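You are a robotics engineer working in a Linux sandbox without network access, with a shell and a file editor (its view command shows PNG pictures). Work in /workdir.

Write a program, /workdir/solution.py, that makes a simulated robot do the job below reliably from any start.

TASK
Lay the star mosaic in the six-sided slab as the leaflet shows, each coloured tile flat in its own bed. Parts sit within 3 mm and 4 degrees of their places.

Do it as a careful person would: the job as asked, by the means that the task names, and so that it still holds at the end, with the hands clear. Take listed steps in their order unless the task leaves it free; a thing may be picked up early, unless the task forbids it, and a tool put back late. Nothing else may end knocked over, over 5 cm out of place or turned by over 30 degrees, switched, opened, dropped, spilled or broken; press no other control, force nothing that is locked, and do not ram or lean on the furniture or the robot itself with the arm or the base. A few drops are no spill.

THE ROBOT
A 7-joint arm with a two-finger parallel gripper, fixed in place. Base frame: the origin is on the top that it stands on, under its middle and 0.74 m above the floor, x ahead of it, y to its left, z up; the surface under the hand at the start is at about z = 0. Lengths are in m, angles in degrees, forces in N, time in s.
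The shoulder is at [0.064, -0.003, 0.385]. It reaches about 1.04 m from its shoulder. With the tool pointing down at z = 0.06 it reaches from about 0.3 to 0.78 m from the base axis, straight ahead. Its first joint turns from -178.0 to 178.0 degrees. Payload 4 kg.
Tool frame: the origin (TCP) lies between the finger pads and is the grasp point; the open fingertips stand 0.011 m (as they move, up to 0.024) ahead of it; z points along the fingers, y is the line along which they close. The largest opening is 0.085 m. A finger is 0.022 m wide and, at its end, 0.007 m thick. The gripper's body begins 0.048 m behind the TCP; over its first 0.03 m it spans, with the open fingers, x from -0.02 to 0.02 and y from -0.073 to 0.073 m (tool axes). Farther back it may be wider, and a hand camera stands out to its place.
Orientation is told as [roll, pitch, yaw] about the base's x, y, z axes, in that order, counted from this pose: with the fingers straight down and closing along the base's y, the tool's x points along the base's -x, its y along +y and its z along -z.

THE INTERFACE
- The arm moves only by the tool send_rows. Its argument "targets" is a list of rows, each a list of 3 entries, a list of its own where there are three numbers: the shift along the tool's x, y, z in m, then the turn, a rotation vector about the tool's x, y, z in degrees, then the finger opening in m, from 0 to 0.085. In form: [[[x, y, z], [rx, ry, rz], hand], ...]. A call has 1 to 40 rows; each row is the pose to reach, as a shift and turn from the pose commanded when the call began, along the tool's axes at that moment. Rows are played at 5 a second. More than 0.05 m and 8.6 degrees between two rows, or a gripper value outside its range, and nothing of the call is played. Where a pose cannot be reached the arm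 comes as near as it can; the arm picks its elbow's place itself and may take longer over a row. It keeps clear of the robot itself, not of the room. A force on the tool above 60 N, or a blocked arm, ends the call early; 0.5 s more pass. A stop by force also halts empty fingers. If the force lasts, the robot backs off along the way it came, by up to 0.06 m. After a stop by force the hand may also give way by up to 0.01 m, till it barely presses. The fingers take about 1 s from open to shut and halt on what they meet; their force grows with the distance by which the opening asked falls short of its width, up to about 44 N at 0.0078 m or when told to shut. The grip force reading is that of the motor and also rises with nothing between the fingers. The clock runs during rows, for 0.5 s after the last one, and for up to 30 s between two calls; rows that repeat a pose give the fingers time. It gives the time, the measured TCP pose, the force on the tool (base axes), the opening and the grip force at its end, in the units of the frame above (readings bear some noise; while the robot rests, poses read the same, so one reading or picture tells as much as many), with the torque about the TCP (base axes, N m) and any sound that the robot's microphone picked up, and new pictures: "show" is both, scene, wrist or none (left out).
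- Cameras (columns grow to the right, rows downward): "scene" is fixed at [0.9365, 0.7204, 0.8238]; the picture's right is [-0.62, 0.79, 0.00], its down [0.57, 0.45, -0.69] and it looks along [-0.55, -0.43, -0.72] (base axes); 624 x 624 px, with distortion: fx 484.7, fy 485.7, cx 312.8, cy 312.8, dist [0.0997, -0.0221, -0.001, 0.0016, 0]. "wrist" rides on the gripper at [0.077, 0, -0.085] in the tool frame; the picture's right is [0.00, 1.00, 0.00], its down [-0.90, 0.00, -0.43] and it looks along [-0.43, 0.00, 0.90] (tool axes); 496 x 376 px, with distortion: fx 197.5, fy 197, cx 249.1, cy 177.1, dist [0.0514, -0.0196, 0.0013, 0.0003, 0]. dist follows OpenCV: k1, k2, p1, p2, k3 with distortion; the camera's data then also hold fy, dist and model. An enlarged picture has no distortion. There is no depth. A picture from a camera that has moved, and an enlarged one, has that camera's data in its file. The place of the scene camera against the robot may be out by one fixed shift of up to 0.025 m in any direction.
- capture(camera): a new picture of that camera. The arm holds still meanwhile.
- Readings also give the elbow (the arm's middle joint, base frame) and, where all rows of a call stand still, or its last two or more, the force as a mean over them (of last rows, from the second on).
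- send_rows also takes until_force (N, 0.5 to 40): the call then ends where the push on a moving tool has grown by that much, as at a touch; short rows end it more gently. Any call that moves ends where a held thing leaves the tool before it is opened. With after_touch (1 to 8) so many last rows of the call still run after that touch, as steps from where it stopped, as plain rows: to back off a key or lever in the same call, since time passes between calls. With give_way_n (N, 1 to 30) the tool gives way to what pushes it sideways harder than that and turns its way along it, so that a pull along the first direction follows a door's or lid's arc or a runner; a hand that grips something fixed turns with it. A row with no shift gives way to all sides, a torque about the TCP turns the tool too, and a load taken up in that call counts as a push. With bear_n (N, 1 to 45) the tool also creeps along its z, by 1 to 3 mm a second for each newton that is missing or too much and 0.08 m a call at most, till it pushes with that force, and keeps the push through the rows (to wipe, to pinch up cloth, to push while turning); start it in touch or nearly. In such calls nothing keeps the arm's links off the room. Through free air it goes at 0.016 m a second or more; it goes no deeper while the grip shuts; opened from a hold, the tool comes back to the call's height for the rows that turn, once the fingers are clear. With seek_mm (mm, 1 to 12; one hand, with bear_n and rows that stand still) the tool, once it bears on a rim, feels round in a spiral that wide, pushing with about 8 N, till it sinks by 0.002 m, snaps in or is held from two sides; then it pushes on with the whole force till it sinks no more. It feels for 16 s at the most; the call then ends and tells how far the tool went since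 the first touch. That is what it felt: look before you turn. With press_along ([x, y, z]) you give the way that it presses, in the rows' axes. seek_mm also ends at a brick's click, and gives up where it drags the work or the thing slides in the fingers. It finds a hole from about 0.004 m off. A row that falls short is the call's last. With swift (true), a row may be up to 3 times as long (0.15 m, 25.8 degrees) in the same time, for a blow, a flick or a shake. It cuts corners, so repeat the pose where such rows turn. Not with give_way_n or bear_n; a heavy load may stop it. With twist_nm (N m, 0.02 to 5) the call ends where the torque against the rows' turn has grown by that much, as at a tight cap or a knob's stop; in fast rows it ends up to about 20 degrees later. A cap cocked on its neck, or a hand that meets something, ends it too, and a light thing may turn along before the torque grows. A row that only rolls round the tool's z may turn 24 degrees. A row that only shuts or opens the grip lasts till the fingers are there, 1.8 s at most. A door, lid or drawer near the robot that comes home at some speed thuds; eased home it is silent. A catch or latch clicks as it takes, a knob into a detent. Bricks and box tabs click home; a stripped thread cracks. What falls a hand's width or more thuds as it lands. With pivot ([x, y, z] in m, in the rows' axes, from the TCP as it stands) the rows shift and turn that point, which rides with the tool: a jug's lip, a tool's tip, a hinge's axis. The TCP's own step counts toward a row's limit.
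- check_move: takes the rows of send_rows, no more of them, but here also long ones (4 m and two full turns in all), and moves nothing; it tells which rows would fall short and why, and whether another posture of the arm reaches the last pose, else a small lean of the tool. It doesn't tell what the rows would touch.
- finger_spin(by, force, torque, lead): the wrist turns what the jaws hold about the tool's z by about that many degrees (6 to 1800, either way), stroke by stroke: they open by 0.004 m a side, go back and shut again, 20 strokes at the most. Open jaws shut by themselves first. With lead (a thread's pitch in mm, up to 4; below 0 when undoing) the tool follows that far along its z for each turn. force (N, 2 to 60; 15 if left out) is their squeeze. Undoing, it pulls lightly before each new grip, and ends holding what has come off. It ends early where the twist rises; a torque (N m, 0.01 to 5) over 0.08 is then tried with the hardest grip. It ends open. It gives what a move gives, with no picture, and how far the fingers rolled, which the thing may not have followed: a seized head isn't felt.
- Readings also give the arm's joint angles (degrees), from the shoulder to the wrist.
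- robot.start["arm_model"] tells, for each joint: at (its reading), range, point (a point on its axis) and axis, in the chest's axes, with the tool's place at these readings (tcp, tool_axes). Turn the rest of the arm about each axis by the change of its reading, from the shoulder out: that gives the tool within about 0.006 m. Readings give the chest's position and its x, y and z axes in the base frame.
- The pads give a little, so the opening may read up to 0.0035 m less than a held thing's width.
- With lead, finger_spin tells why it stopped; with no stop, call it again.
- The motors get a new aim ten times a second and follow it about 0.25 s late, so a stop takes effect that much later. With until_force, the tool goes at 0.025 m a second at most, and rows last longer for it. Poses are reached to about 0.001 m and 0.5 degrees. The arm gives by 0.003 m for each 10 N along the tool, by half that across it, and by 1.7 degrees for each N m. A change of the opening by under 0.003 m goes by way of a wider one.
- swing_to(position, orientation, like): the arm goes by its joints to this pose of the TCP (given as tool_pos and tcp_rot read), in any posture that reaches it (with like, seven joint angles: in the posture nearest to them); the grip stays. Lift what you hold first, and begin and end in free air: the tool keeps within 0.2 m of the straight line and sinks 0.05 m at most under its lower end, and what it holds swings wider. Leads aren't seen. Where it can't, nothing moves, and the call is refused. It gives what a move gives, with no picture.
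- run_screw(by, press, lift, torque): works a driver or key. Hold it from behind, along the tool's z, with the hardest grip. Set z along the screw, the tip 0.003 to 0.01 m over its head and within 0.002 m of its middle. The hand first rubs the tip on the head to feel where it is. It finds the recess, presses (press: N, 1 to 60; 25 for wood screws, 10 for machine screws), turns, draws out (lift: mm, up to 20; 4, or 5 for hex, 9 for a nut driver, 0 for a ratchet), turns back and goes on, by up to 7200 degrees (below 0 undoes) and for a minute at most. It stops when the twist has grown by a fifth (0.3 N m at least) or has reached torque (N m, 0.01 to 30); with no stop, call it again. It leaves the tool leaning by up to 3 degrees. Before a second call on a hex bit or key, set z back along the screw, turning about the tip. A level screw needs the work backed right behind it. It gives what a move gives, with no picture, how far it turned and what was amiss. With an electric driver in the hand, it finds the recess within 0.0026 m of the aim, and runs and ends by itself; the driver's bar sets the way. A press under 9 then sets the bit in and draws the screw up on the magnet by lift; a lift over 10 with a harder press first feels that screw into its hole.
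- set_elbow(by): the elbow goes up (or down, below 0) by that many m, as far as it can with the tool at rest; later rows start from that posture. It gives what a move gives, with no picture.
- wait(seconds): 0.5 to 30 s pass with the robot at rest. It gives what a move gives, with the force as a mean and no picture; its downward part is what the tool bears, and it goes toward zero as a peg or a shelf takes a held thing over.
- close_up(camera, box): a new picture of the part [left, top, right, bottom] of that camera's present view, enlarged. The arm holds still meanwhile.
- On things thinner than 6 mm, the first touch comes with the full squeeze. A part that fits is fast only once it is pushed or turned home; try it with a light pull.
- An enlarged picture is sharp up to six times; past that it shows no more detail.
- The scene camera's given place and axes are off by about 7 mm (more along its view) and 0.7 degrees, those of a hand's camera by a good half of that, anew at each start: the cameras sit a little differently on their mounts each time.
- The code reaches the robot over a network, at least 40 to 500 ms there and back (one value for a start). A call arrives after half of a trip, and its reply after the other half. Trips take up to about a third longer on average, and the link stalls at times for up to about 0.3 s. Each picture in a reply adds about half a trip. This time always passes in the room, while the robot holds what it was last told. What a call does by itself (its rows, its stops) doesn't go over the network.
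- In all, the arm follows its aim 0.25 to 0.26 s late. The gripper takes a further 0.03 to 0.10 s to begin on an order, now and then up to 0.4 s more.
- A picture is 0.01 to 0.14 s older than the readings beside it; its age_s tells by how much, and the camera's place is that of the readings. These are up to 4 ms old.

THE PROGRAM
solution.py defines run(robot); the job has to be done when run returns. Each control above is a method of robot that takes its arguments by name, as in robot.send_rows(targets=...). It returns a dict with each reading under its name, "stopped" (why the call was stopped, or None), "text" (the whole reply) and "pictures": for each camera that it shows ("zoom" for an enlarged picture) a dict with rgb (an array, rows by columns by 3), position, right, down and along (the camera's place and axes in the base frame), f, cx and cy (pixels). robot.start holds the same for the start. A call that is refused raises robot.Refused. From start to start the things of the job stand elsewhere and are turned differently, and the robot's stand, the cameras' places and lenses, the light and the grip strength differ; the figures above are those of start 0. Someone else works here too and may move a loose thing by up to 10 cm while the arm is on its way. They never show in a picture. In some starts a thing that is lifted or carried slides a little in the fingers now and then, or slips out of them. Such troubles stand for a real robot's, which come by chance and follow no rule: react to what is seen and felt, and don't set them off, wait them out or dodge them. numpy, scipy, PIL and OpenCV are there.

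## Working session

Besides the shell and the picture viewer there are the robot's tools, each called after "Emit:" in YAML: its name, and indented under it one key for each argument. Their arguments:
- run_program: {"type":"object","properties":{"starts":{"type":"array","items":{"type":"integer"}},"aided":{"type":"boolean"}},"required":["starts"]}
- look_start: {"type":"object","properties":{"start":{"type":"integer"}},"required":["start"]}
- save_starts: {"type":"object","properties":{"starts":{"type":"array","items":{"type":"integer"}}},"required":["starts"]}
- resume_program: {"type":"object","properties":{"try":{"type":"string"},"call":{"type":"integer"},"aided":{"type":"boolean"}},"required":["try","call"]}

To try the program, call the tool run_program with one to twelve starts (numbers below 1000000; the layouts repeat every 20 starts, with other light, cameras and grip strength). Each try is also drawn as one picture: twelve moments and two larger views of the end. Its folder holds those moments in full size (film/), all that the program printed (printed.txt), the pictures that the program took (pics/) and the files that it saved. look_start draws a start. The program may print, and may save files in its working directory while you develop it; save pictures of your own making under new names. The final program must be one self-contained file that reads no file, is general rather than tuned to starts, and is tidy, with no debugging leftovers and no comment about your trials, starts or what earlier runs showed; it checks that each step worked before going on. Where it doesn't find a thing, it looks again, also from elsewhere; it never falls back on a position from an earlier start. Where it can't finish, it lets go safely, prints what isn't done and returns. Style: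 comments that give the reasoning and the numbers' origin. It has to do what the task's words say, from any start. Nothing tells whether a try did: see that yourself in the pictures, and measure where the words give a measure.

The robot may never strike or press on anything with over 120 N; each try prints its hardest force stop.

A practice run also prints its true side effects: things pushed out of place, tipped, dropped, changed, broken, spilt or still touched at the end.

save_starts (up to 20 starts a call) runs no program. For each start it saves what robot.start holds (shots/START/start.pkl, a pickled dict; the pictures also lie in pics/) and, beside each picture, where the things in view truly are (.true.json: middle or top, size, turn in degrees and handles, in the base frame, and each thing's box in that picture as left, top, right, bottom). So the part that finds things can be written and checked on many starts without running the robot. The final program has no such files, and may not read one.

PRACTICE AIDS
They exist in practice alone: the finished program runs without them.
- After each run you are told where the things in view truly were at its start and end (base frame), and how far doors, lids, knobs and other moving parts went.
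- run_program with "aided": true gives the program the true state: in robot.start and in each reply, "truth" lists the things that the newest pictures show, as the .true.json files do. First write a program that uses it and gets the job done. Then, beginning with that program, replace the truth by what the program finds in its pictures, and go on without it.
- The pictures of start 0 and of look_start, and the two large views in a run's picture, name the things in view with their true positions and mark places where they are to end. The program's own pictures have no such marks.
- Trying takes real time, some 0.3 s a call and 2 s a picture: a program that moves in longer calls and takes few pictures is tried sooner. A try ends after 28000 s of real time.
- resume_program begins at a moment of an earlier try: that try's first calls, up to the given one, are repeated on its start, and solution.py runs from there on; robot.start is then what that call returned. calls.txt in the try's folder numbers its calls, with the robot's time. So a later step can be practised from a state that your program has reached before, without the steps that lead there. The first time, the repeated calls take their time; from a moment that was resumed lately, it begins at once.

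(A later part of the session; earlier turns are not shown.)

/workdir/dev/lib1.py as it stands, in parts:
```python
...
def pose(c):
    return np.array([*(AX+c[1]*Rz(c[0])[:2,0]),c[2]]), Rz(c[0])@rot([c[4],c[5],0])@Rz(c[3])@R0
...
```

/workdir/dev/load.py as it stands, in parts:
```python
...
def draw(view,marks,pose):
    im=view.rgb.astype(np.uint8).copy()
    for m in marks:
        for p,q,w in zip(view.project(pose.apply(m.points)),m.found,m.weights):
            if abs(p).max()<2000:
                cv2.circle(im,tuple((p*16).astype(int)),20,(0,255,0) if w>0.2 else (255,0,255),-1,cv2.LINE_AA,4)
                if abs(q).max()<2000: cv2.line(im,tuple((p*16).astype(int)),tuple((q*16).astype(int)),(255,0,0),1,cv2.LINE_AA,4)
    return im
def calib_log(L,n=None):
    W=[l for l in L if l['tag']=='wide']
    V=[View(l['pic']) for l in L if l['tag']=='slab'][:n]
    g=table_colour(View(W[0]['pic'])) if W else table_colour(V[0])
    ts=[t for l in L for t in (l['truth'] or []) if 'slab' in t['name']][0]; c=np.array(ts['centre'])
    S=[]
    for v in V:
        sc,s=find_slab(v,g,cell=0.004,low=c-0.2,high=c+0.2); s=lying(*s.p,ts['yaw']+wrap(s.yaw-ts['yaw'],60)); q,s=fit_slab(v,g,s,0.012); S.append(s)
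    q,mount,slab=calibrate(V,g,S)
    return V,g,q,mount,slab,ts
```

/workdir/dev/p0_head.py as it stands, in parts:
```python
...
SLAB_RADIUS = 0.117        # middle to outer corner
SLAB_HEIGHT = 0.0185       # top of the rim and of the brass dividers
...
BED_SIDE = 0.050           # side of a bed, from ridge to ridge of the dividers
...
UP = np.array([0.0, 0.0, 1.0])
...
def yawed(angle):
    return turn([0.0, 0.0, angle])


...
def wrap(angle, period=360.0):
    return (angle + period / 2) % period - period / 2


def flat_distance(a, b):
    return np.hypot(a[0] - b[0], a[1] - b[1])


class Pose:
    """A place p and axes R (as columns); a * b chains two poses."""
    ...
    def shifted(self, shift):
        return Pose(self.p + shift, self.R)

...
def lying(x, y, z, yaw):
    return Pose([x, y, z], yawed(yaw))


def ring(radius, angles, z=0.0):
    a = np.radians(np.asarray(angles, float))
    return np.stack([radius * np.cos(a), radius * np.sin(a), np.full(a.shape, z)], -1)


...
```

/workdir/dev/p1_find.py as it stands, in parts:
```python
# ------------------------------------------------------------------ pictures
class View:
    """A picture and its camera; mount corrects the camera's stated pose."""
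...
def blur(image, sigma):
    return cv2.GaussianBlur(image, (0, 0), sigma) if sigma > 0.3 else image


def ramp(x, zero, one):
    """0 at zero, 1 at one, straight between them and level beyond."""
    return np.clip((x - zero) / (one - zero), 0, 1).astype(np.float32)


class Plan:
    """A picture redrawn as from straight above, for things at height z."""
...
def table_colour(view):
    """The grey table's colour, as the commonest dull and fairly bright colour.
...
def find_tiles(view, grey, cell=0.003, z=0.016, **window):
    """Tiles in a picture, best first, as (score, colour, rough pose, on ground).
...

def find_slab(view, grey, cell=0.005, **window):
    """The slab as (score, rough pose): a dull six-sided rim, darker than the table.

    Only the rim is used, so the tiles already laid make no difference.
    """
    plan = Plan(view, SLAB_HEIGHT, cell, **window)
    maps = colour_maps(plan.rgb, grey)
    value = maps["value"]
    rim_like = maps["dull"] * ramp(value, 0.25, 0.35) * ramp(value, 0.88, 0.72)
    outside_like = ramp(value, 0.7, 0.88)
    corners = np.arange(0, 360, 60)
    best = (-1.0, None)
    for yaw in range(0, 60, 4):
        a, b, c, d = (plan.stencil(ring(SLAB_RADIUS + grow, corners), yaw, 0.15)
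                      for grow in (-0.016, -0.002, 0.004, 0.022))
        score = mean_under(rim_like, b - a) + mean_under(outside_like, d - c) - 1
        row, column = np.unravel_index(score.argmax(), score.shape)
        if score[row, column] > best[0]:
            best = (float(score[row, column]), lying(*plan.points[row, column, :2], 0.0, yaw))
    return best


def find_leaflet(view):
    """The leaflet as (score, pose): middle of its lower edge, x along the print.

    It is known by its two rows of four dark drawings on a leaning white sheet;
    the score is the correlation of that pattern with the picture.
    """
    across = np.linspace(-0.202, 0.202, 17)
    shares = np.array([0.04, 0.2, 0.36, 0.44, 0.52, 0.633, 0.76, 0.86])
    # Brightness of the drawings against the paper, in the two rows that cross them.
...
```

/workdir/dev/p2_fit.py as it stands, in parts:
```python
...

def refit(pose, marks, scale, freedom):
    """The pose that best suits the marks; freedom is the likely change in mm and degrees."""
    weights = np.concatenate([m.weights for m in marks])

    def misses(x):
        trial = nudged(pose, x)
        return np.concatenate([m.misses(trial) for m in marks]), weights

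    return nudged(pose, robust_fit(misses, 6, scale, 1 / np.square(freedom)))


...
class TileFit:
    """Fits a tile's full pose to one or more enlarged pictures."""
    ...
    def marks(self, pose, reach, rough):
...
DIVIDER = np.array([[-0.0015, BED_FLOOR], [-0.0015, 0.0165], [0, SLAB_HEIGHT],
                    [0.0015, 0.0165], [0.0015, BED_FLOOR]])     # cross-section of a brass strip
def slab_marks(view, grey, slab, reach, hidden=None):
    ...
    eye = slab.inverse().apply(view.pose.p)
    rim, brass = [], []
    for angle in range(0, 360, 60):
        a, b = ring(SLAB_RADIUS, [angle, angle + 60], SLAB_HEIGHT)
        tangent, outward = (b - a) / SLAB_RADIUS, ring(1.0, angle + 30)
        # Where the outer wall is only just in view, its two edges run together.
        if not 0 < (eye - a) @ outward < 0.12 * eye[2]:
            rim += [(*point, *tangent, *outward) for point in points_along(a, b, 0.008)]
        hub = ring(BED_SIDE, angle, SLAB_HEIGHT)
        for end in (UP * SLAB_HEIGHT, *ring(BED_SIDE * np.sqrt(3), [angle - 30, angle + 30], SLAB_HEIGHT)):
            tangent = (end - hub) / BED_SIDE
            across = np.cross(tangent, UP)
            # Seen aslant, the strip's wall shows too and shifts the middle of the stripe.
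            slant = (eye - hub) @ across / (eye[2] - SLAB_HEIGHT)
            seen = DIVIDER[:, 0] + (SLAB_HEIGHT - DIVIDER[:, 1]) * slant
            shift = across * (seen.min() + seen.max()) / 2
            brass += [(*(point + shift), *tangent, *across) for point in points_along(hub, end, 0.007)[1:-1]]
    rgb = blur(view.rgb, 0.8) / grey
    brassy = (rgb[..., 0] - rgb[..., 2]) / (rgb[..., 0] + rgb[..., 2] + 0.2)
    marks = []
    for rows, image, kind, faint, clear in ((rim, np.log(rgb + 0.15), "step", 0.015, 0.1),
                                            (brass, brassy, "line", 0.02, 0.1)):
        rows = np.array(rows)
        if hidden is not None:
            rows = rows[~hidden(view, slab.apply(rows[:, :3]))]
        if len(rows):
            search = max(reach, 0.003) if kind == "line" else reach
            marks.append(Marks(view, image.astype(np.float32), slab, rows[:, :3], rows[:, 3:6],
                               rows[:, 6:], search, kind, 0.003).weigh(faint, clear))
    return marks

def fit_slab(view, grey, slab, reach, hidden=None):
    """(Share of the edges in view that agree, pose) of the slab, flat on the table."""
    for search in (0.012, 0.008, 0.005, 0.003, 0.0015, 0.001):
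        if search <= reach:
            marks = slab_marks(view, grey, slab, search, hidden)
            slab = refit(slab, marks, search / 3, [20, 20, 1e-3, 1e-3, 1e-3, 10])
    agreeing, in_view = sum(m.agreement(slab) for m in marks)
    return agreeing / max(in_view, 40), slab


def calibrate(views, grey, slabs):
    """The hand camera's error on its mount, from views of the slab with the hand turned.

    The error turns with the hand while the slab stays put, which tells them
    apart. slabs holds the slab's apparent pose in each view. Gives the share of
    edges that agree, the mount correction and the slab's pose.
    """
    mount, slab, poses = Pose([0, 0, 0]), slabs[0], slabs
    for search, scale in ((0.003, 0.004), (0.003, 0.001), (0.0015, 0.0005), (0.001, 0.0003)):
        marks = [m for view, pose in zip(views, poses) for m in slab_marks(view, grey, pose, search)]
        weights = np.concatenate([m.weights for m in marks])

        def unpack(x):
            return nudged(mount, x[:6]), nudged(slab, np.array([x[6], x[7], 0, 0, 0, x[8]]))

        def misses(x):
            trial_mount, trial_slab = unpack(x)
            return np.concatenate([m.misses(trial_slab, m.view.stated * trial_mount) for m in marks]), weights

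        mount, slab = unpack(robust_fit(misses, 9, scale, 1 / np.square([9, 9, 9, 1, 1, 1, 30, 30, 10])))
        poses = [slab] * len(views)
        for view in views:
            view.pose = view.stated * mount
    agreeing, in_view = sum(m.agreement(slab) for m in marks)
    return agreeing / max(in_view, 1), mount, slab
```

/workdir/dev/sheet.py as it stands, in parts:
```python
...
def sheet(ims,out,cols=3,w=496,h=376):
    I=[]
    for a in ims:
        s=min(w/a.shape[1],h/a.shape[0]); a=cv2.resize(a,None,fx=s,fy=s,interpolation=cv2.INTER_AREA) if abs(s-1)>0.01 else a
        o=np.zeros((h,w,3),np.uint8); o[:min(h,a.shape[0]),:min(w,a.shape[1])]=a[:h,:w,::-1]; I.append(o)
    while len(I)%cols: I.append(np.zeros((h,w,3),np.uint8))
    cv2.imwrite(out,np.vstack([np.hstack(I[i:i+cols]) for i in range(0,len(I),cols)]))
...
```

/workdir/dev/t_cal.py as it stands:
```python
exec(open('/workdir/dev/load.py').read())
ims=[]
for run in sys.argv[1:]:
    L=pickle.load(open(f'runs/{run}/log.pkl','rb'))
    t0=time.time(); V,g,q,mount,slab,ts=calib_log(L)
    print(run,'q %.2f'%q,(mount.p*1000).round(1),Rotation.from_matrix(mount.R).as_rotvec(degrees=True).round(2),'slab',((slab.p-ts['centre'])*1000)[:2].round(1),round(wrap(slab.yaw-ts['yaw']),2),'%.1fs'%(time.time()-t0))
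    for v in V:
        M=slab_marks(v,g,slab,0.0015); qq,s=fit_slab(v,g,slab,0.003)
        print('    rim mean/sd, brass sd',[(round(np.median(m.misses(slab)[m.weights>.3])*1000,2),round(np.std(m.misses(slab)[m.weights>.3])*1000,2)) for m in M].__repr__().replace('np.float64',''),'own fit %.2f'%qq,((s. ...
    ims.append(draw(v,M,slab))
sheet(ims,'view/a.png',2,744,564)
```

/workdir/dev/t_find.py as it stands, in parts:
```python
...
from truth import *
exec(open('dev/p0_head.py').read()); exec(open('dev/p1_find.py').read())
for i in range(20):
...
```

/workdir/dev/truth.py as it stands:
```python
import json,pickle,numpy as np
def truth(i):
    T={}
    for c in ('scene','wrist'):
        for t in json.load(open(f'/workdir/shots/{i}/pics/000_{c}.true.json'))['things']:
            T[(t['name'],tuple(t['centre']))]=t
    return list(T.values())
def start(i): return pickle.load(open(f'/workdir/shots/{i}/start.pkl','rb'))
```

View /workdir/start0/pics/000_scene.png

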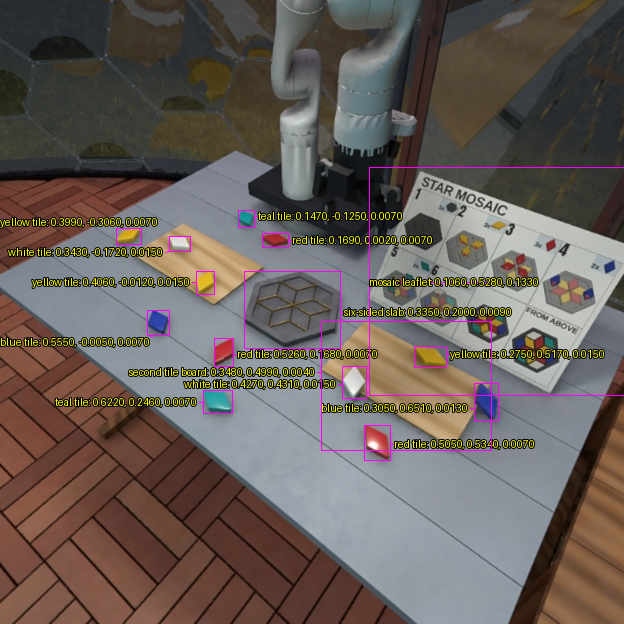

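```bash
cd /workdir; python -c "
exec(open('dev/load.py').read())
import collections
S=collections.Counter()
for i in range(20):
    for t in truth(i):
        S[(t['name'].split()[-1],tuple(t.get('size',[])))]+=1
print(S)
print(truth(0)[0])
L=pickle.load(open('runs/006_start17/log.pkl','rb'))
for l in L[:8]: print(l['tag'],l['p'],{k:v for k,v in l['pic'].items() if k!='rgb'})
sheet([l['pic']['rgb'] for l in L if l['tag'] in('slab','wide')]+[l['pic']['rgb'] for l in L if l['tag'] in('far','near')][:8],'view/a.png',4,400,303)
"
```

```text
Counter({('tile', (0.07, 0.044, 0.014)): 240, ('slab', (0.234, 0.203, 0.018)): 20, ('board', (0.29, 0.17, 0.008)): 19, ('leaflet', (0.42, 0.193, 0.265)): 10})
{'name': 'six-sided slab', 'centre': [0.335, 0.2, 0.009], 'size': [0.234, 0.203, 0.018], 'yaw': 90.0, 'tilt': 0, 'foot_top_z': [0.0, 0.019], 'box': [94, 30, 220, 148]}
survey [ 0.2905 -0.276   0.3302] {'position': array([ 0.9525, -0.2304,  1.4103]), 'right': array([0.2383, 0.9712, 0.    ]), 'down': array([ 0.9178, -0.2252, -0.3271]), 'along': array([-0.3177,  0.0779, -0.945 ]), 'f': 603.6, 'cx': 312.8, 'cy': 312.8, 'fy': 604.8, 'dist': array([ 0.0997, -0.0221, -0.001 ,  0.0016,  0.    ]), 'model': 'radial', 'age_s': 0.059}
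survey [ 0.2905 -0.276   0.3302] {'position': array([ 0.363 , -0.3018,  0.4137]), 'right': array([-0.3447, -0.9387, -0.0014]), 'down': array([-0.8473,  0.3105,  0.431 ]), 'along': array([-0.4041,  0.1497, -0.9024]), 'f': 197.5, 'cx': 249.1, 'cy': 177.1, 'fy': 197.0, 'dist': array([ 0.0514, -0.0196,  0.0013,  0.0003,  0.    ]), 'model': 'radial', 'age_s': 0.044}
slab [ 0.3537 -0.058   0.1763] {'position': array([ 0.3126, -0.121 ,  0.26  ]), 'right': array([-0.8321,  0.5546,  0.0019]), 'down': array([0.5016, 0.751 , 0.4293]), 'along': array([ 0.2367,  0.3581, -0.9032]), 'f': 350.6, 'cx': 250.8, 'cy': 302.5, 'age_s': 0.041}
slab [ 0.3314 -0.0659  0.175 ] {'position': array([ 0.4065, -0.0836,  0.2583]), 'right': array([-0.2416, -0.9704,  0.0011]), 'down': array([-0.8753,  0.2185,  0.4315]), 'along': array([-0.4189,  0.1033, -0.9022]), 'f': 358.9, 'cx': 249.0, 'cy': 304.4, 'age_s': 0.048}
slab [ 0.3482 -0.0872  0.1756] {'position': array([ 0.3409, -0.0105,  0.2594]), 'right': array([0.9946, 0.1032, 0.0038]), 'down': array([ 0.0918, -0.9004,  0.4253]), 'along': array([ 0.0474, -0.4226, -0.905 ]), 'f': 349.0, 'cx': 253.3, 'cy': 302.8, 'age_s': 0.051}
wide [ 0.3482 -0.0872  0.1756] {'position': array([ 0.3409, -0.0105,  0.2594]), 'right': array([0.9947, 0.1029, 0.0038]), 'down': array([ 0.0915, -0.9003,  0.4254]), 'along': array([ 0.0472, -0.4228, -0.905 ]), 'f': 197.5, 'cx': 249.1, 'cy': 177.1, 'fy': 197.0, 'dist': array([ 0.0514, -0.0196,  0.0013,  0.0003,  0.    ]), 'model': 'radial', 'age_s': 0.037}
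scene [ 0.3482 -0.0872  0.1756] {'position': array([ 0.9525, -0.2304,  1.4103]), 'right': array([0.2383, 0.9712, 0.    ]), 'down': array([ 0.9178, -0.2252, -0.3271]), 'along': array([-0.3177,  0.0779, -0.945 ]), 'f': 603.6, 'cx': 312.8, 'cy': 312.8, 'fy': 604.8, 'dist': array([ 0.0997, -0.0221, -0.001 ,  0.0016,  0.    ]), 'model': 'radial', 'age_s': 0.058}
far [0.7442 0.2526 0.1332] {'position': array([0.8076, 0.2812, 0.2227]), 'right': array([ 0.403 , -0.9152,  0.004 ]), 'down': array([-0.8584, -0.3765,  0.3483]), 'along': array([-0.3174, -0.1438, -0.9373]), 'f': 475.0, 'cx': 248.2, 'cy': 257.6, 'age_s': 0.032}
```

View /workdir/view/a.png

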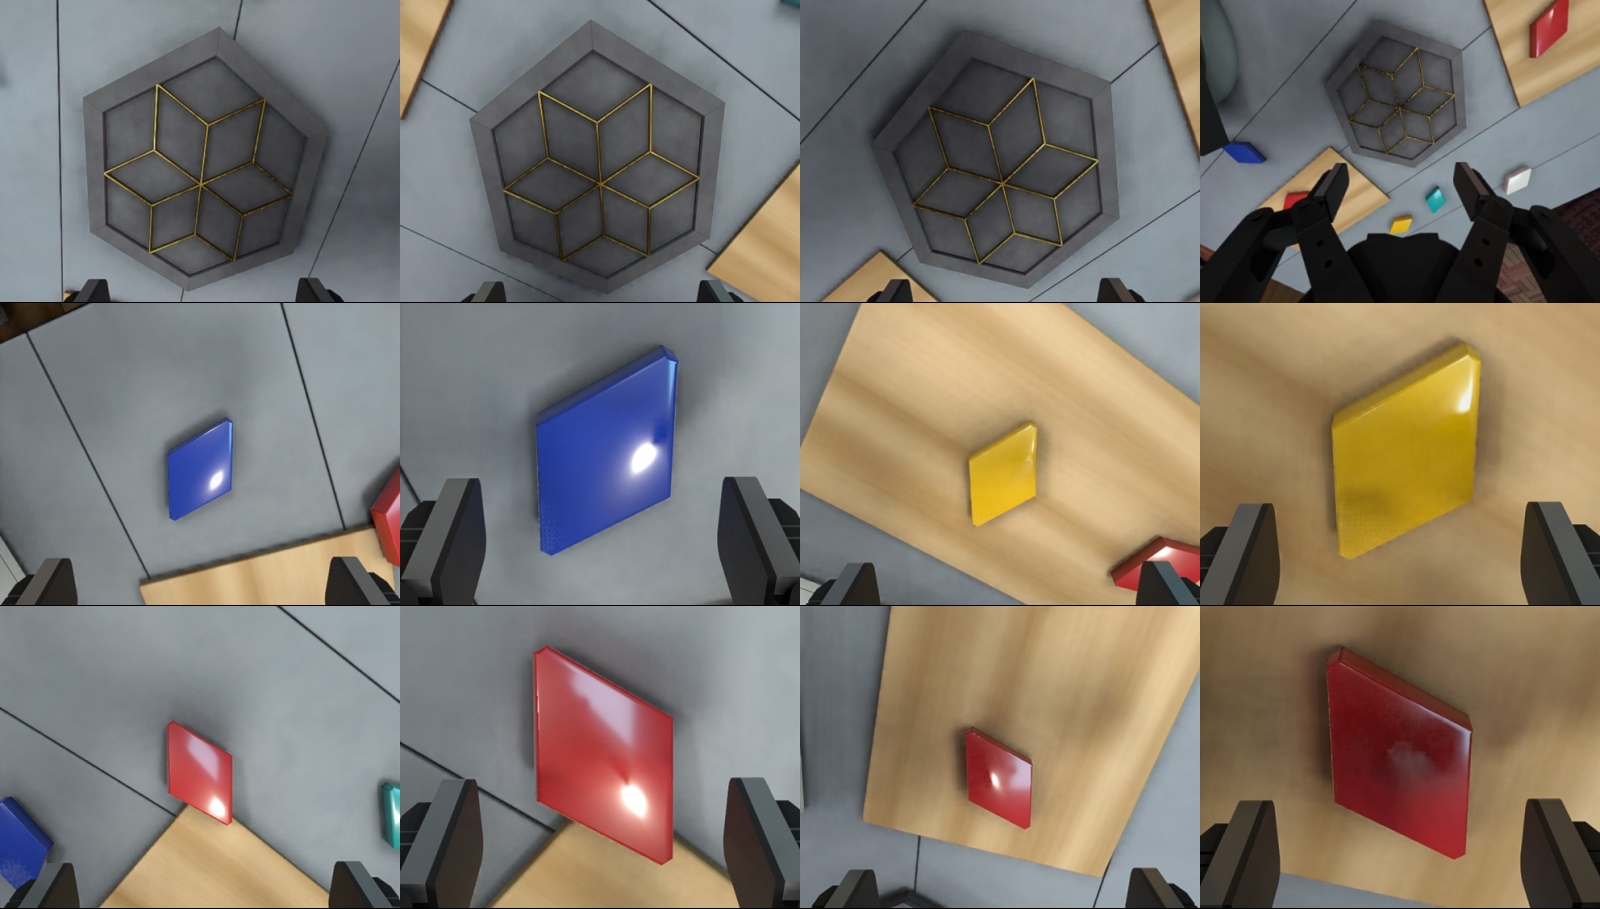

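```bash
cd /workdir; python - <<'E'
import re
s=open('dev/p1_find.py').read()
a=s.index('def find_slab'); b=s.index('def find_leaflet')
new='''def shifted_sum(image, offsets, pad):
    """Sum of a padded image over these offsets (columns, rows), for every place."""
    rows, columns = image.shape[0] - 2 * pad, image.shape[1] - 2 * pad
    total = np.zeros((rows, columns), np.float32)
    for i, j in np.round(offsets).astype(int) + pad:
        total += image[j:j + rows, i:i + columns]
    return total


def brassiness(rgb):
    """Excess of red over blue in a white-balanced picture."""
    return ((rgb[..., 0] - rgb[..., 2]) / (rgb[..., 0] + rgb[..., 2] + 0.2)).astype(np.float32)


def dividers():
    """The two ends of each brass divider's ridge, in the slab's axes."""
    return [(ring(BED_SIDE, angle, SLAB_HEIGHT), end) for angle in range(0, 360, 60)
            for end in (UP * SLAB_HEIGHT,
                        *ring(BED_SIDE * np.sqrt(3), [angle - 30, angle + 30], SLAB_HEIGHT))]


def points_along(a, b, spacing):
    count = max(1, round(np.linalg.norm(b - a) / spacing))
    return a + np.outer((np.arange(count) + 0.5) / count, b - a)


def find_slab(view, grey, **window):
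    """The slab as (score, rough pose): six edges, darker inside, round a brass star.

    Steps and thin lines are used instead of shades, which the arm's shadow spoils.
    """
    cell, pad = 0.003, 42
    plan = Plan(view, SLAB_HEIGHT, cell, **window)
    rgb = plan.rgb / grey
    seen = cv2.erode(plan.seen.astype(np.float32), np.ones((7, 7), np.uint8))
    shade = blur(np.log(rgb.mean(-1) + 0.15).astype(np.float32), 1.0)
    slope_y, slope_x = np.gradient(shade)
    dull = ramp(np.ptp(rgb, axis=-1) / (rgb.max(-1) + 0.05), 0.35, 0.2)
    brass = brassiness(rgb)
    lines = np.pad(blur(ramp(brass - cv2.medianBlur(brass, 5), 0.0, 0.05), 0.8) * seen, pad)
    star = np.concatenate([points_along(a, b, 0.01)[1:-1] for a, b in dividers()])
    best = (-1.0, None)
    for yaw in range(0, 60, 3):
        score = shifted_sum(lines, (star @ yawed(yaw).T)[:, :2] / cell, pad) / len(star)
        for angle in range(yaw, yaw + 360, 60):
            x, y, _ = ring(1.0, angle + 30)
            rise = slope_x * x + slope_y * y - 2 * np.abs(slope_y * x - slope_x * y)
            side = points_along(*ring(SLAB_RADIUS, [angle, angle + 60]), 0.012)[:, :2] / cell
            score += shifted_sum(np.pad(ramp(rise, 0.0, 0.03) * seen, pad), side, pad) / (6 * len(side))
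            score += (shifted_sum(np.pad(dull, pad), 0.92 * side, pad) / len(side) - 1) / 12
        row, column = np.unravel_index(score.argmax(), score.shape)
        if score[row, column] > best[0]:
            best = (float(score[row, column]), lying(*plan.points[row, column, :2], 0.0, yaw))
    return best


'''
open('dev/p1_find.py','w').write(s[:a]+new+s[b:])
E
cat > dev/t_slab.py <<'E'
exec(open('/workdir/dev/load.py').read())
def rep(tag,v,g,ts,**w):
    t0=time.time(); sc,s=find_slab(v,g,**w)
    print(tag,'%.2f'%sc,((s.p-ts['centre'])*1000)[:2].round(0),round(wrap(s.yaw-ts['yaw'],60)),'%.1fs'%(time.time()-t0),end=' | ')
for i in range(20):
    S=start(i); ts=[t for t in truth(i) if 'slab' in t['name']][0]
    for c in ('scene','wrist'):
        v=View(S['pictures'][c]); rep(f'{i} {c}',v,table_colour(v),ts,**(dict(low=(0,-0.5),high=(0.8,0.6))))
    print()
for run in ('004_start8','006_start6','006_start7','006_start17'):
    L=pickle.load(open(f'runs/{run}/log.pkl','rb'))
    W=[l for l in L if l['tag']=='wide']; V=[View(l['pic']) for l in L if l['tag']=='slab']
    g=table_colour(View(W[0]['pic'])) if W else table_colour(V[0])
    ts=[t for l in L for t in (l['truth'] or []) if 'slab' in t['name']][0]; c=np.array(ts['centre'])
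    for v in V+[View(l['pic']) for l in W]: rep(run[4:],v,g,ts,low=c-0.25,high=c+0.25)
    print()
E
python dev/t_slab.py
```

```text
0 scene 0.90 [ 1. -1.] 0 0.7s | 0 wrist 1.59 [1. 5.] 0 0.5s | 
1 scene 0.86 [2. 0.] -2 0.5s | 1 wrist 0.89 [-1.  3.] 1 0.5s | 
2 scene 0.97 [-8.  2.] 0 0.6s | 2 wrist 1.41 [1. 5.] 0 0.4s | 
3 scene 1.15 [-14.   2.] -1 0.6s | 3 wrist 1.62 [ 1. -7.] -1 0.7s | 
4 scene 1.08 [-12.   6.] 0 0.4s | 4 wrist 0.23 [147.  -9.] 0 0.3s | 
5 scene 0.88 [-21.  31.] -2 0.5s | 5 wrist 1.46 [0. 1.] 1 0.4s | 
6 scene 0.74 [-2. -6.] 0 0.3s | 6 wrist 1.18 [-2.  6.] 0 0.3s | 
7 scene 0.69 [-6. -1.] -2 0.4s | 7 wrist 1.03 [3. 2.] 1 0.4s | 
8 scene 1.27 [-7.  0.] 2 0.4s | 8 wrist 1.10 [-7.  3.] -1 0.4s | 
9 scene 0.87 [6. 6.] -1 0.4s | 9 wrist 0.53 [0. 0.] 2 0.4s | 
10 scene 1.27 [20. -7.] 0 0.5s | 10 wrist 0.70 [-16.  11.] 3 0.5s | 
11 scene 0.83 [13. -7.] 0 0.5s | 11 wrist 1.06 [1. 2.] 0 0.4s | 
12 scene 1.20 [ 23. -17.] 0 0.4s | 12 wrist 1.29 [2. 1.] 0 0.5s | 
13 scene 1.03 [ 10. -10.] 0 0.5s | 13 wrist 0.38 [ 4. -4.] 0 0.5s | 
14 scene 1.27 [  8. -15.] -1 0.5s | 14 wrist 1.05 [-7.  6.] 2 0.5s | 
15 scene 0.97 [ -3. -12.] -1 0.4s | 15 wrist 1.15 [-3.  9.] -1 0.5s | 
16 scene 1.20 [-17. -14.] 0 0.4s | 16 wrist 1.61 [-2. 10.] 0 0.4s | 
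17 scene 1.05 [-19.  15.] 2 0.4s | 17 wrist 0.73 [5. 3.] 2 0.4s | 
18 scene 1.31 [-1.  3.] -1 0.4s | 18 wrist 1.47 [ 2. -3.] -1 0.5s | 
19 scene 0.98 [-14.  12.] 0 0.6s | 19 wrist 0.33 [352. 387.] -30 0.5s | 
start8 1.30 [2. 2.] -1 0.2s | start8 1.44 [-1. -1.] -1 0.2s | start8 1.36 [-1. -1.] -1 0.2s | start8 1.27 [-1. -1.] -1 0.2s | start8 1.45 [ 2. -1.] -1 0.2s | start8 1.25 [-1. -1.] -1 0.2s | 
start6 1.50 [-4. -1.] 0 0.1s | start6 1.51 [-1. -1.] 0 0.1s | start6 1.52 [-1.  5.] 0 0.1s | start6 1.59 [-1.  5.] 0 0.2s | 
start7 1.51 [-1.  2.] 1 0.2s | start7 1.62 [-1. -1.] 1 0.2s | start7 1.50 [2. 2.] 1 0.2s | start7 1.53 [2. 2.] 1 0.1s | 
start17 1.41 [-1. -4.] 2 0.2s | start17 1.38 [5. 2.] -1 0.1s | start17 1.44 [-1.  5.] 2 0.1s | start17 1.38 [-1.  5.] 2 0.1s | 
```

```bash
cd /workdir; python - <<'E'
s=open('dev/p2_fit.py').read()
a=s.index('def points_along'); b=s.index('BEVEL = ')
s=s[:a]+s[b:]
s=s.replace('''        hub = ring(BED_SIDE, angle, SLAB_HEIGHT)
        for end in (UP * SLAB_HEIGHT, *ring(BED_SIDE * np.sqrt(3), [angle - 30, angle + 30], SLAB_HEIGHT)):
            tangent = (end - hub) / BED_SIDE
            across = np.cross(tangent, UP)
            # Seen aslant, the strip's wall shows too and shifts the middle of the stripe.
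            slant = (eye - hub) @ across / (eye[2] - SLAB_HEIGHT)
            seen = DIVIDER[:, 0] + (SLAB_HEIGHT - DIVIDER[:, 1]) * slant
            shift = across * (seen.min() + seen.max()) / 2
            brass += [(*(point + shift), *tangent, *across) for point in points_along(hub, end, 0.007)[1:-1]]
    rgb = blur(view.rgb, 0.8) / grey
    brassy = (rgb[..., 0] - rgb[..., 2]) / (rgb[..., 0] + rgb[..., 2] + 0.2)
''','''    for a, b in dividers():
        tangent = (b - a) / BED_SIDE
        across = np.cross(tangent, UP)
        # Seen aslant, the strip's wall shows too and shifts the middle of the stripe.
        slant = (eye - a) @ across / (eye[2] - SLAB_HEIGHT)
        seen = DIVIDER[:, 0] + (SLAB_HEIGHT - DIVIDER[:, 1]) * slant
        shift = across * (seen.min() + seen.max()) / 2
        brass += [(*(point + shift), *tangent, *across) for point in points_along(a, b, 0.007)[1:-1]]
    rgb = blur(view.rgb, 0.8) / grey
''').replace('(brass, brassy, "line"','(brass, brassiness(rgb), "line"')
s=s.replace('''def fit_slab(view, grey, slab, reach, hidden=None):
    """(Share of the edges in view that agree, pose) of the slab, flat on the table."""
''','''def fit_slab(view, grey, slab, reach, hidden=None, freedom=FLAT):
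    """(Share of the edges in view that agree, pose) of the slab."""
''').replace("[20, 20, 1e-3, 1e-3, 1e-3, 10])","freedom)")
s=s.replace('''def refit(''','''# How far a fit may well move a pose, in mm and degrees: any way, or only on a level.
FREE = np.array([9, 9, 9, 9, 9, 9])
FLAT = np.array([9, 9, 1e-3, 1e-3, 1e-3, 9])


def refit(''')
s=s.replace('''    mount, slab, poses = Pose([0, 0, 0]), slabs[0], slabs
''','''    mount, poses = Pose([0, 0, 0]), slabs
    slab = lying(*slabs[0].p[:2], 0.0, slabs[0].yaw)
''').replace("[9, 9, 9, 1, 1, 1, 30, 30, 10]","[9, 9, 9, 0.3, 0.3, 0.3, 30, 30, 10]")
open('dev/p2_fit.py','w').write(s)
s=open('dev/load.py').read()
s=s.replace("cell=0.004,","").replace("q,s=fit_slab(v,g,s,0.012)","q,s=fit_slab(v,g,s,0.008,freedom=[9,9,9,.3,.3,9]); print('   view %.2f'%q,(s.p[2]*1000).round(1))")
open('dev/load.py','w').write(s)
E
python dev/t_cal.py 004_start8 006_start6 006_start7 006_start17
```

```text
   view 0.99 3.7
   view 1.00 3.7
   view 0.99 3.6
   view 0.98 3.6
   view 0.98 4.1
   view 0.98 3.9
004_start8 q 0.98 [-1.9 -1.1  3.8] [-0.14  0.18 -0.47] slab [-0.1 -0.3] 0.48 2.0s
    rim mean/sd, brass sd [((0.05), (0.16)), ((0.02), (0.19))] own fit 0.99 [-0.01 -0.15] 0.04
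    rim mean/sd, brass sd [((0.01), (0.12)), ((-0.01), (0.1))] own fit 1.00 [-0.03 -0.06] 0.02
    rim mean/sd, brass sd [((0.05), (0.18)), ((-0.03), (0.12))] own fit 0.99 [-0.06  0.07] -0.02
    rim mean/sd, brass sd [((-0.03), (0.35)), ((-0.03), (0.14))] own fit 0.98 [0.04 0.07] -0.02
    rim mean/sd, brass sd [((-0.17), (0.25)), ((-0.01), (0.11))] own fit 0.98 [-0.04  0.09] 0.0
    rim mean/sd, brass sd [((-0.02), (0.43)), ((0.04), (0.14))] own fit 0.98 [ 0.2  -0.04] 0.02
   view 0.98 3.2
   view 0.97 3.0
   view 0.94 2.8
006_start6 q 0.97 [-1.8 -1.   2.7] [-0.01 -0.37 -0.12] slab [-1.   0.6] -0.08 0.9s
    rim mean/sd, brass sd [((-0.06), (0.3)), ((-0.01), (0.04))] own fit 0.97 [ 0.01 -0.03] -0.02
    rim mean/sd, brass sd [((-0.02), (0.28)), ((0.0), (0.07))] own fit 0.97 [-0.04  0.01] 0.01
    rim mean/sd, brass sd [((0.04), (0.33)), ((0.01), (0.09))] own fit 0.95 [0.03 0.02] 0.01
   view 0.97 -0.1
   view 1.00 -0.2
   view 0.96 -0.7
006_start7 q 0.98 [-1.5 -3.1 -1.6] [-0.22  0.27 -0.93] slab [0.3 1. ] 0.89 0.9s
    rim mean/sd, brass sd [((-0.09), (0.27)), ((0.01), (0.11))] own fit 0.97 [-0.04  0.09] -0.01
    rim mean/sd, brass sd [((-0.07), (0.19)), ((0.02), (0.11))] own fit 1.00 [ 0.14 -0.03] 0.02
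    rim mean/sd, brass sd [((0.15), (0.33)), ((-0.01), (0.17))] own fit 0.96 [-0.13 -0.09] 0.01
   view 0.97 -12.3
   view 0.99 -12.1
   view 0.97 -12.1
006_start17 q 0.98 [ -2.1   4.4 -11. ] [-0.29  0.82 -0.57] slab [0.9 1.5] 1.28 0.8s
    rim mean/sd, brass sd [((-0.05), (0.38)), ((0.01), (0.13))] own fit 0.96 [ 0.12 -0.13] -0.03
    rim mean/sd, brass sd [((0.03), (0.25)), ((-0.02), (0.14))] own fit 0.99 [-0.18  0.01] 0.0
    rim mean/sd, brass sd [((0.06), (0.32)), ((0.02), (0.1))] own fit 0.99 [0.09 0.14] 0.01
```

```bash
cd /workdir; sed -i "s/; print('   view %.2f'%q,(s.p\[2\]\*1000).round(1))//" dev/load.py; cat > dev/t_tile.py <<'E'
exec(open('/workdir/dev/load.py').read())
ims=[]
for run in sys.argv[1:]:
    L=pickle.load(open(f'runs/{run}/log.pkl','rb'))
    V,g,q,mount,slab,ts=calib_log(L)
    for l in L:
        if l['tag'] not in('far','near'): continue
        v=View(l['pic'],mount); col=l['name'].split()[0]
        t=min([t for t in l['truth'] if t['name']==l['name']],key=lambda t:flat_distance(t['centre'],l['at']))
        c=np.array(t['centre']); t0=time.time()
        if l['tag']=='far':
            F=[f for f in find_tiles(v,g,cell=0.002,low=c-0.1,high=c+0.1) if f[1]==col]
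            if not F: print('none',l['name']); continue
            r=F[0][2]; ray=r.p-v.pose.p
            G=[r.shifted(ray*(z-r.p[2])/ray[2]) for z in (0.011,)]
            q,p=TileFit([v],col,g).best(G); far=v
            print(run[4:],'%6s'%col,'z',c[2],'tilt',t['tilt'],'rough %.2f'%F[0][0],end=' ')
        else:
            q,p=TileFit([v],col,g).best([p],0.004)
        print('|',l['tag'],'%.2f'%q,((p.p-c)*1000).round(1),'yaw %.1f tilt %.1f'%(wrap(p.yaw-t['yaw'],180),p.tilt),'%.1fs'%(time.time()-t0),end='\n' if l['tag']=='near' else ' ')
        if q<0.85: ims.append(draw(v,TileFit([v],col,g).marks(p,0.0006,False),p))
if ims: sheet(ims[:12],'view/a.png',4,400,303)
E
python dev/t_tile.py 006_start6 006_start7 006_start17
```

```text
start6 yellow z 0.015 tilt 0 rough 0.81 | far 0.87 [-0.9 -0.3 -2.8] yaw 0.5 tilt 1.0 0.2s | near 0.96 [-1.  -0.7 -2.7] yaw 0.6 tilt 0.7 0.1s
start6   blue z 0.007 tilt 0 rough 0.94 | far 0.91 [-1.3  0.7 -1.9] yaw -0.0 tilt 1.5 0.2s | near 1.00 [-1.7  0.4 -2.5] yaw -0.3 tilt 2.0 0.1s
start6    red z 0.015 tilt 0 rough 0.96 | far 1.00 [-1.6 -0.5 -3.1] yaw -0.0 tilt 1.1 0.2s | near 0.91 [-1.6 -0.8 -3. ] yaw 0.1 tilt 0.4 0.1s
start6   teal z 0.015 tilt 0 rough 0.96 | far 0.83 [-1.4 -1.  -3.9] yaw 0.4 tilt 5.0 0.4s | near 0.91 [-1.5 -1.1 -2.9] yaw 0.5 tilt 0.8 0.1s
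start6    red z 0.007 tilt 0 rough 0.97 | far 0.89 [-1.3 -0.1 -2.9] yaw 0.3 tilt 6.4 0.2s | near 0.94 [-1.4 -0.4 -2.9] yaw 0.4 tilt 0.8 0.1s
start6  white z 0.007 tilt 0 rough 0.96 | far 1.00 [-2.5  0.3 -3.8] yaw -0.4 tilt 3.1 0.1s | near 0.98 [-2.3  0.4 -2.3] yaw -0.3 tilt 2.1 0.1s
start6   teal z 0.007 tilt 0 rough 0.99 | far 0.89 [-3.6 -0.6 -4.3] yaw 0.4 tilt 0.3 0.1s | near 0.81 [-3.5 -0.6 -2.9] yaw 0.3 tilt 1.6 0.1s
start6    red z 0.015 tilt 0 rough 0.98 | far 0.80 [-3.1  1.4 -5.3] yaw -0.2 tilt 9.5 0.1s | near 0.89 [-3.   1.1 -3.3] yaw -0.2 tilt 0.8 0.1s
start6  white z 0.015 tilt 0 rough 0.99 | far 0.98 [-2.2  1.8 -3.6] yaw -0.1 tilt 3.5 0.2s | near 0.98 [-1.8  1.6 -1.8] yaw -0.1 tilt 1.6 0.0s
start6 yellow z 0.007 tilt 0 rough 1.00 | far 0.65 [-4.2  1.3 -2.8] yaw 2.1 tilt 3.3 0.2s | near 0.89 [-6.   1.5 -3.3] yaw -0.1 tilt 0.5 0.1s
start6 yellow z 0.015 tilt 0 rough 0.83 | far 0.57 [-1.7  4.4 -4.7] yaw -0.9 tilt 5.8 0.1s | near 0.94 [-1.1  2.8 -2.4] yaw -0.3 tilt 1.6 0.1s
start6   blue z 0.013 tilt 13 rough 0.98 | far 0.78 [-3.4  0.1 -4.3] yaw 0.6 tilt 16.1 0.1s | near 0.80 [-3.4  0.3 -3.6] yaw 0.5 tilt 13.8 0.1s
start7   blue z 0.015 tilt 0 rough 0.91 | far 0.96 [ 0.5  0.1 -4.1] yaw 1.3 tilt 1.1 0.3s | near 0.89 [ 0.3 -0.4 -3.6] yaw 1.4 tilt 0.2 0.1s
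start7 yellow z 0.015 tilt 0 rough 0.96 | far 0.89 [ 1.   0.2 -1.7] yaw 1.3 tilt 7.0 0.4s | near 0.96 [ 0.7  0.  -2.5] yaw 1.5 tilt 0.6 0.1s
start7    red z 0.015 tilt 0 rough 0.97 | far 1.00 [ 0.5  0.2 -3.3] yaw 0.7 tilt 2.2 0.5s | near 0.89 [ 0.3  0.1 -1.7] yaw 1.1 tilt 2.1 0.1s
start7    red z 0.014 tilt 12 rough 0.87 | far 0.93 [-0.2 -0.4 -3.3] yaw 1.3 tilt 11.9 0.2s | near 0.94 [-0.6 -0.5 -3. ] yaw 0.8 tilt 11.8 0.1s
start7  white z 0.015 tilt 0 rough 0.98 | far 0.78 [ 0.7  1.4 -1.3] yaw 0.2 tilt 8.8 0.3s | near 0.67 [ 0.8  2.3 -0.6] yaw -1.2 tilt 14.2 0.1s
start7   teal z 0.007 tilt 0 rough 0.93 | far 0.76 [ 1.1 -0.8 -4.6] yaw 1.4 tilt 5.6 0.2s | near 0.89 [ 1.  -0.9 -3.1] yaw 1.5 tilt 0.6 0.1s
start7   teal z 0.007 tilt 0 rough 0.98 | far 0.87 [-1.1  1.8 -3.9] yaw 0.4 tilt 9.1 0.2s | near 0.98 [-1.   1.3 -2.4] yaw 0.6 tilt 5.4 0.1s
start7 yellow z 0.015 tilt 0 rough 0.98 | far 0.96 [-0.7  0.  -3.2] yaw 1.2 tilt 1.6 0.2s | near 0.93 [-1.3  0.1 -2.6] yaw 1.3 tilt 2.1 0.0s
start7 yellow z 0.015 tilt 0 rough 0.97 | far 0.93 [-0.2  0.4 -3.7] yaw 1.2 tilt 1.2 0.2s | near 0.93 [-0.6  0.2 -2.5] yaw 1.1 tilt 2.1 0.1s
start7    red z 0.007 tilt 0 rough 1.00 | far 0.85 [-2.9  0.9 -3.5] yaw 0.8 tilt 3.1 0.2s | near 0.85 [-2.8  0.8 -2.3] yaw 0.5 tilt 1.9 0.0s
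start7   blue z 0.011 tilt 8 rough 0.94 | far 0.78 [-0.3  1.5 -1.9] yaw 0.9 tilt 11.3 0.2s | near 0.98 [-0.5  2.2 -2.7] yaw 0.7 tilt 8.0 0.0s
start7  white z 0.007 tilt 0 rough 0.96 | far 0.81 [ 0.4  0.4 -0.7] yaw 0.4 tilt 0.2 0.2s | near 0.96 [-0.2  1.3 -1.9] yaw -0.1 tilt 1.3 0.1s
start17   blue z 0.007 tilt 0 rough 0.89 | far 0.96 [ 0.6 -0.2 -1.9] yaw 0.4 tilt 0.3 0.2s | near 0.93 [-0.  -0.6 -2.7] yaw 0.6 tilt 1.7 0.1s
start17 yellow z 0.015 tilt 0 rough 0.99 | far 1.00 [-0.   0.9 -3.9] yaw 0.7 tilt 0.4 0.3s | near 0.93 [ 0.   1.  -2.5] yaw 0.9 tilt 1.2 0.1s
start17    red z 0.012 tilt 18 rough 0.84 | far 1.00 [ 0.3  0.6 -1.9] yaw 0.6 tilt 6.4 0.2s | near 1.00 [-0.5  0.7 -2.3] yaw 1.0 tilt 13.2 0.1s
start17    red z 0.015 tilt 0 rough 0.88 | far 0.81 [ 0.2 -0.8 -4.3] yaw 1.6 tilt 6.1 0.2s | near 0.94 [ 0.1 -0.5 -3.4] yaw 1.5 tilt 1.1 0.1s
start17   teal z 0.007 tilt 0 rough 0.92 | far 1.00 [-0.1  0.3 -4.1] yaw 1.5 tilt 0.7 0.1s | near 0.94 [-0.6  0.1 -3.9] yaw 1.8 tilt 0.6 0.1s
start17  white z 0.007 tilt 0 rough 0.95 | far 0.94 [ 0.1  1.7 -2.6] yaw 0.7 tilt 2.8 0.1s | near 0.94 [ 0.   1.3 -2. ] yaw 0.6 tilt 2.0 0.1s
start17   teal z 0.007 tilt 0 rough 0.99 | far 0.93 [-0.4  2.  -5. ] yaw 1.0 tilt 1.1 0.3s | near 0.89 [-0.2  2.1 -3.7] yaw 1.1 tilt 0.3 0.0s
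start17 yellow z 0.007 tilt 0 rough 0.88 | far 0.85 [-0.2  1.8 -3.4] yaw 1.1 tilt 2.5 0.2s | near 0.91 [ 0.5  1.9 -3.2] yaw 0.9 tilt 1.0 0.0s
start17 yellow z 0.007 tilt 0 rough 0.96 | far 1.00 [-0.9  1.6 -4.3] yaw 1.9 tilt 1.8 0.2s | near 0.89 [-0.4  1.5 -1.4] yaw 1.3 tilt 2.0 0.1s
start17    red z 0.015 tilt 0 rough 0.94 | far 0.96 [ 1.3  2.5 -4.1] yaw 0.9 tilt 1.3 0.3s | near 0.98 [ 1.3  2.9 -3.2] yaw 0.9 tilt 0.5 0.0s
start17   blue z 0.007 tilt 0 rough 0.99 | far 0.91 [-1.4  3.1 -4.4] yaw 1.4 tilt 0.8 0.2s | near 0.96 [-0.6  1.6 -2.4] yaw 1.2 tilt 0.9 0.1s
start17  white z 0.014 tilt 20 rough 0.99 | far 0.95 [ 0.5  0.8 -0.8] yaw 1.1 tilt 17.6 0.2s | near 1.00 [ 0.5  0.9 -1.2] yaw 1.1 tilt 16.1 0.1s
```

```bash
cd /workdir; cat > dev/t2.py <<'E'
exec(open('/workdir/dev/load.py').read())
L=pickle.load(open('runs/004_start8/log.pkl','rb'))
V,g,q,mount,slab,ts=calib_log(L); ims=[]
for l in L:
    if l['tag']=='slab' or 'pic' not in l: continue
    v=View(l['pic'],mount); T=[t for t in l['truth'] if t['name']=='teal tile']
    if not T: continue
    t=min(T,key=lambda t:flat_distance(t['centre'],l['p'])); c=np.array(t['centre'])
    F=TileFit([v],'teal',g); q,p=F.best([lying(*c,t['yaw'])],0.004)
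    print(l['tag'],l['p'],'cam h %.3f'%(v.pose.p[2]-c[2]),c,'%.2f'%q,((p.p-c)*1000).round(1),'yaw %.1f tilt %.1f'%(wrap(p.yaw-t['yaw'],180),p.tilt),v.f[0])
    ims.append(draw(v,F.marks(p,0.0006,False),p))
sheet(ims[-6:],'view/a.png',3,600,455)
print(start(8)['arm_model'])
E
python dev/t2.py
```

```text
Traceback (most recent call last):
  File "/workdir/dev/t2.py", line 10, in <module>
    print(l['tag'],l['p'],'cam h %.3f'%(v.pose.p[2]-c[2]),c,'%.2f'%q,((p.p-c)*1000).round(1),'yaw %.1f tilt %.1f'%(wrap(p.yaw-t['yaw'],180),p.tilt),v.f[0])
                                                                       ^^^
AttributeError: 'NoneType' object has no attribute 'p'
```

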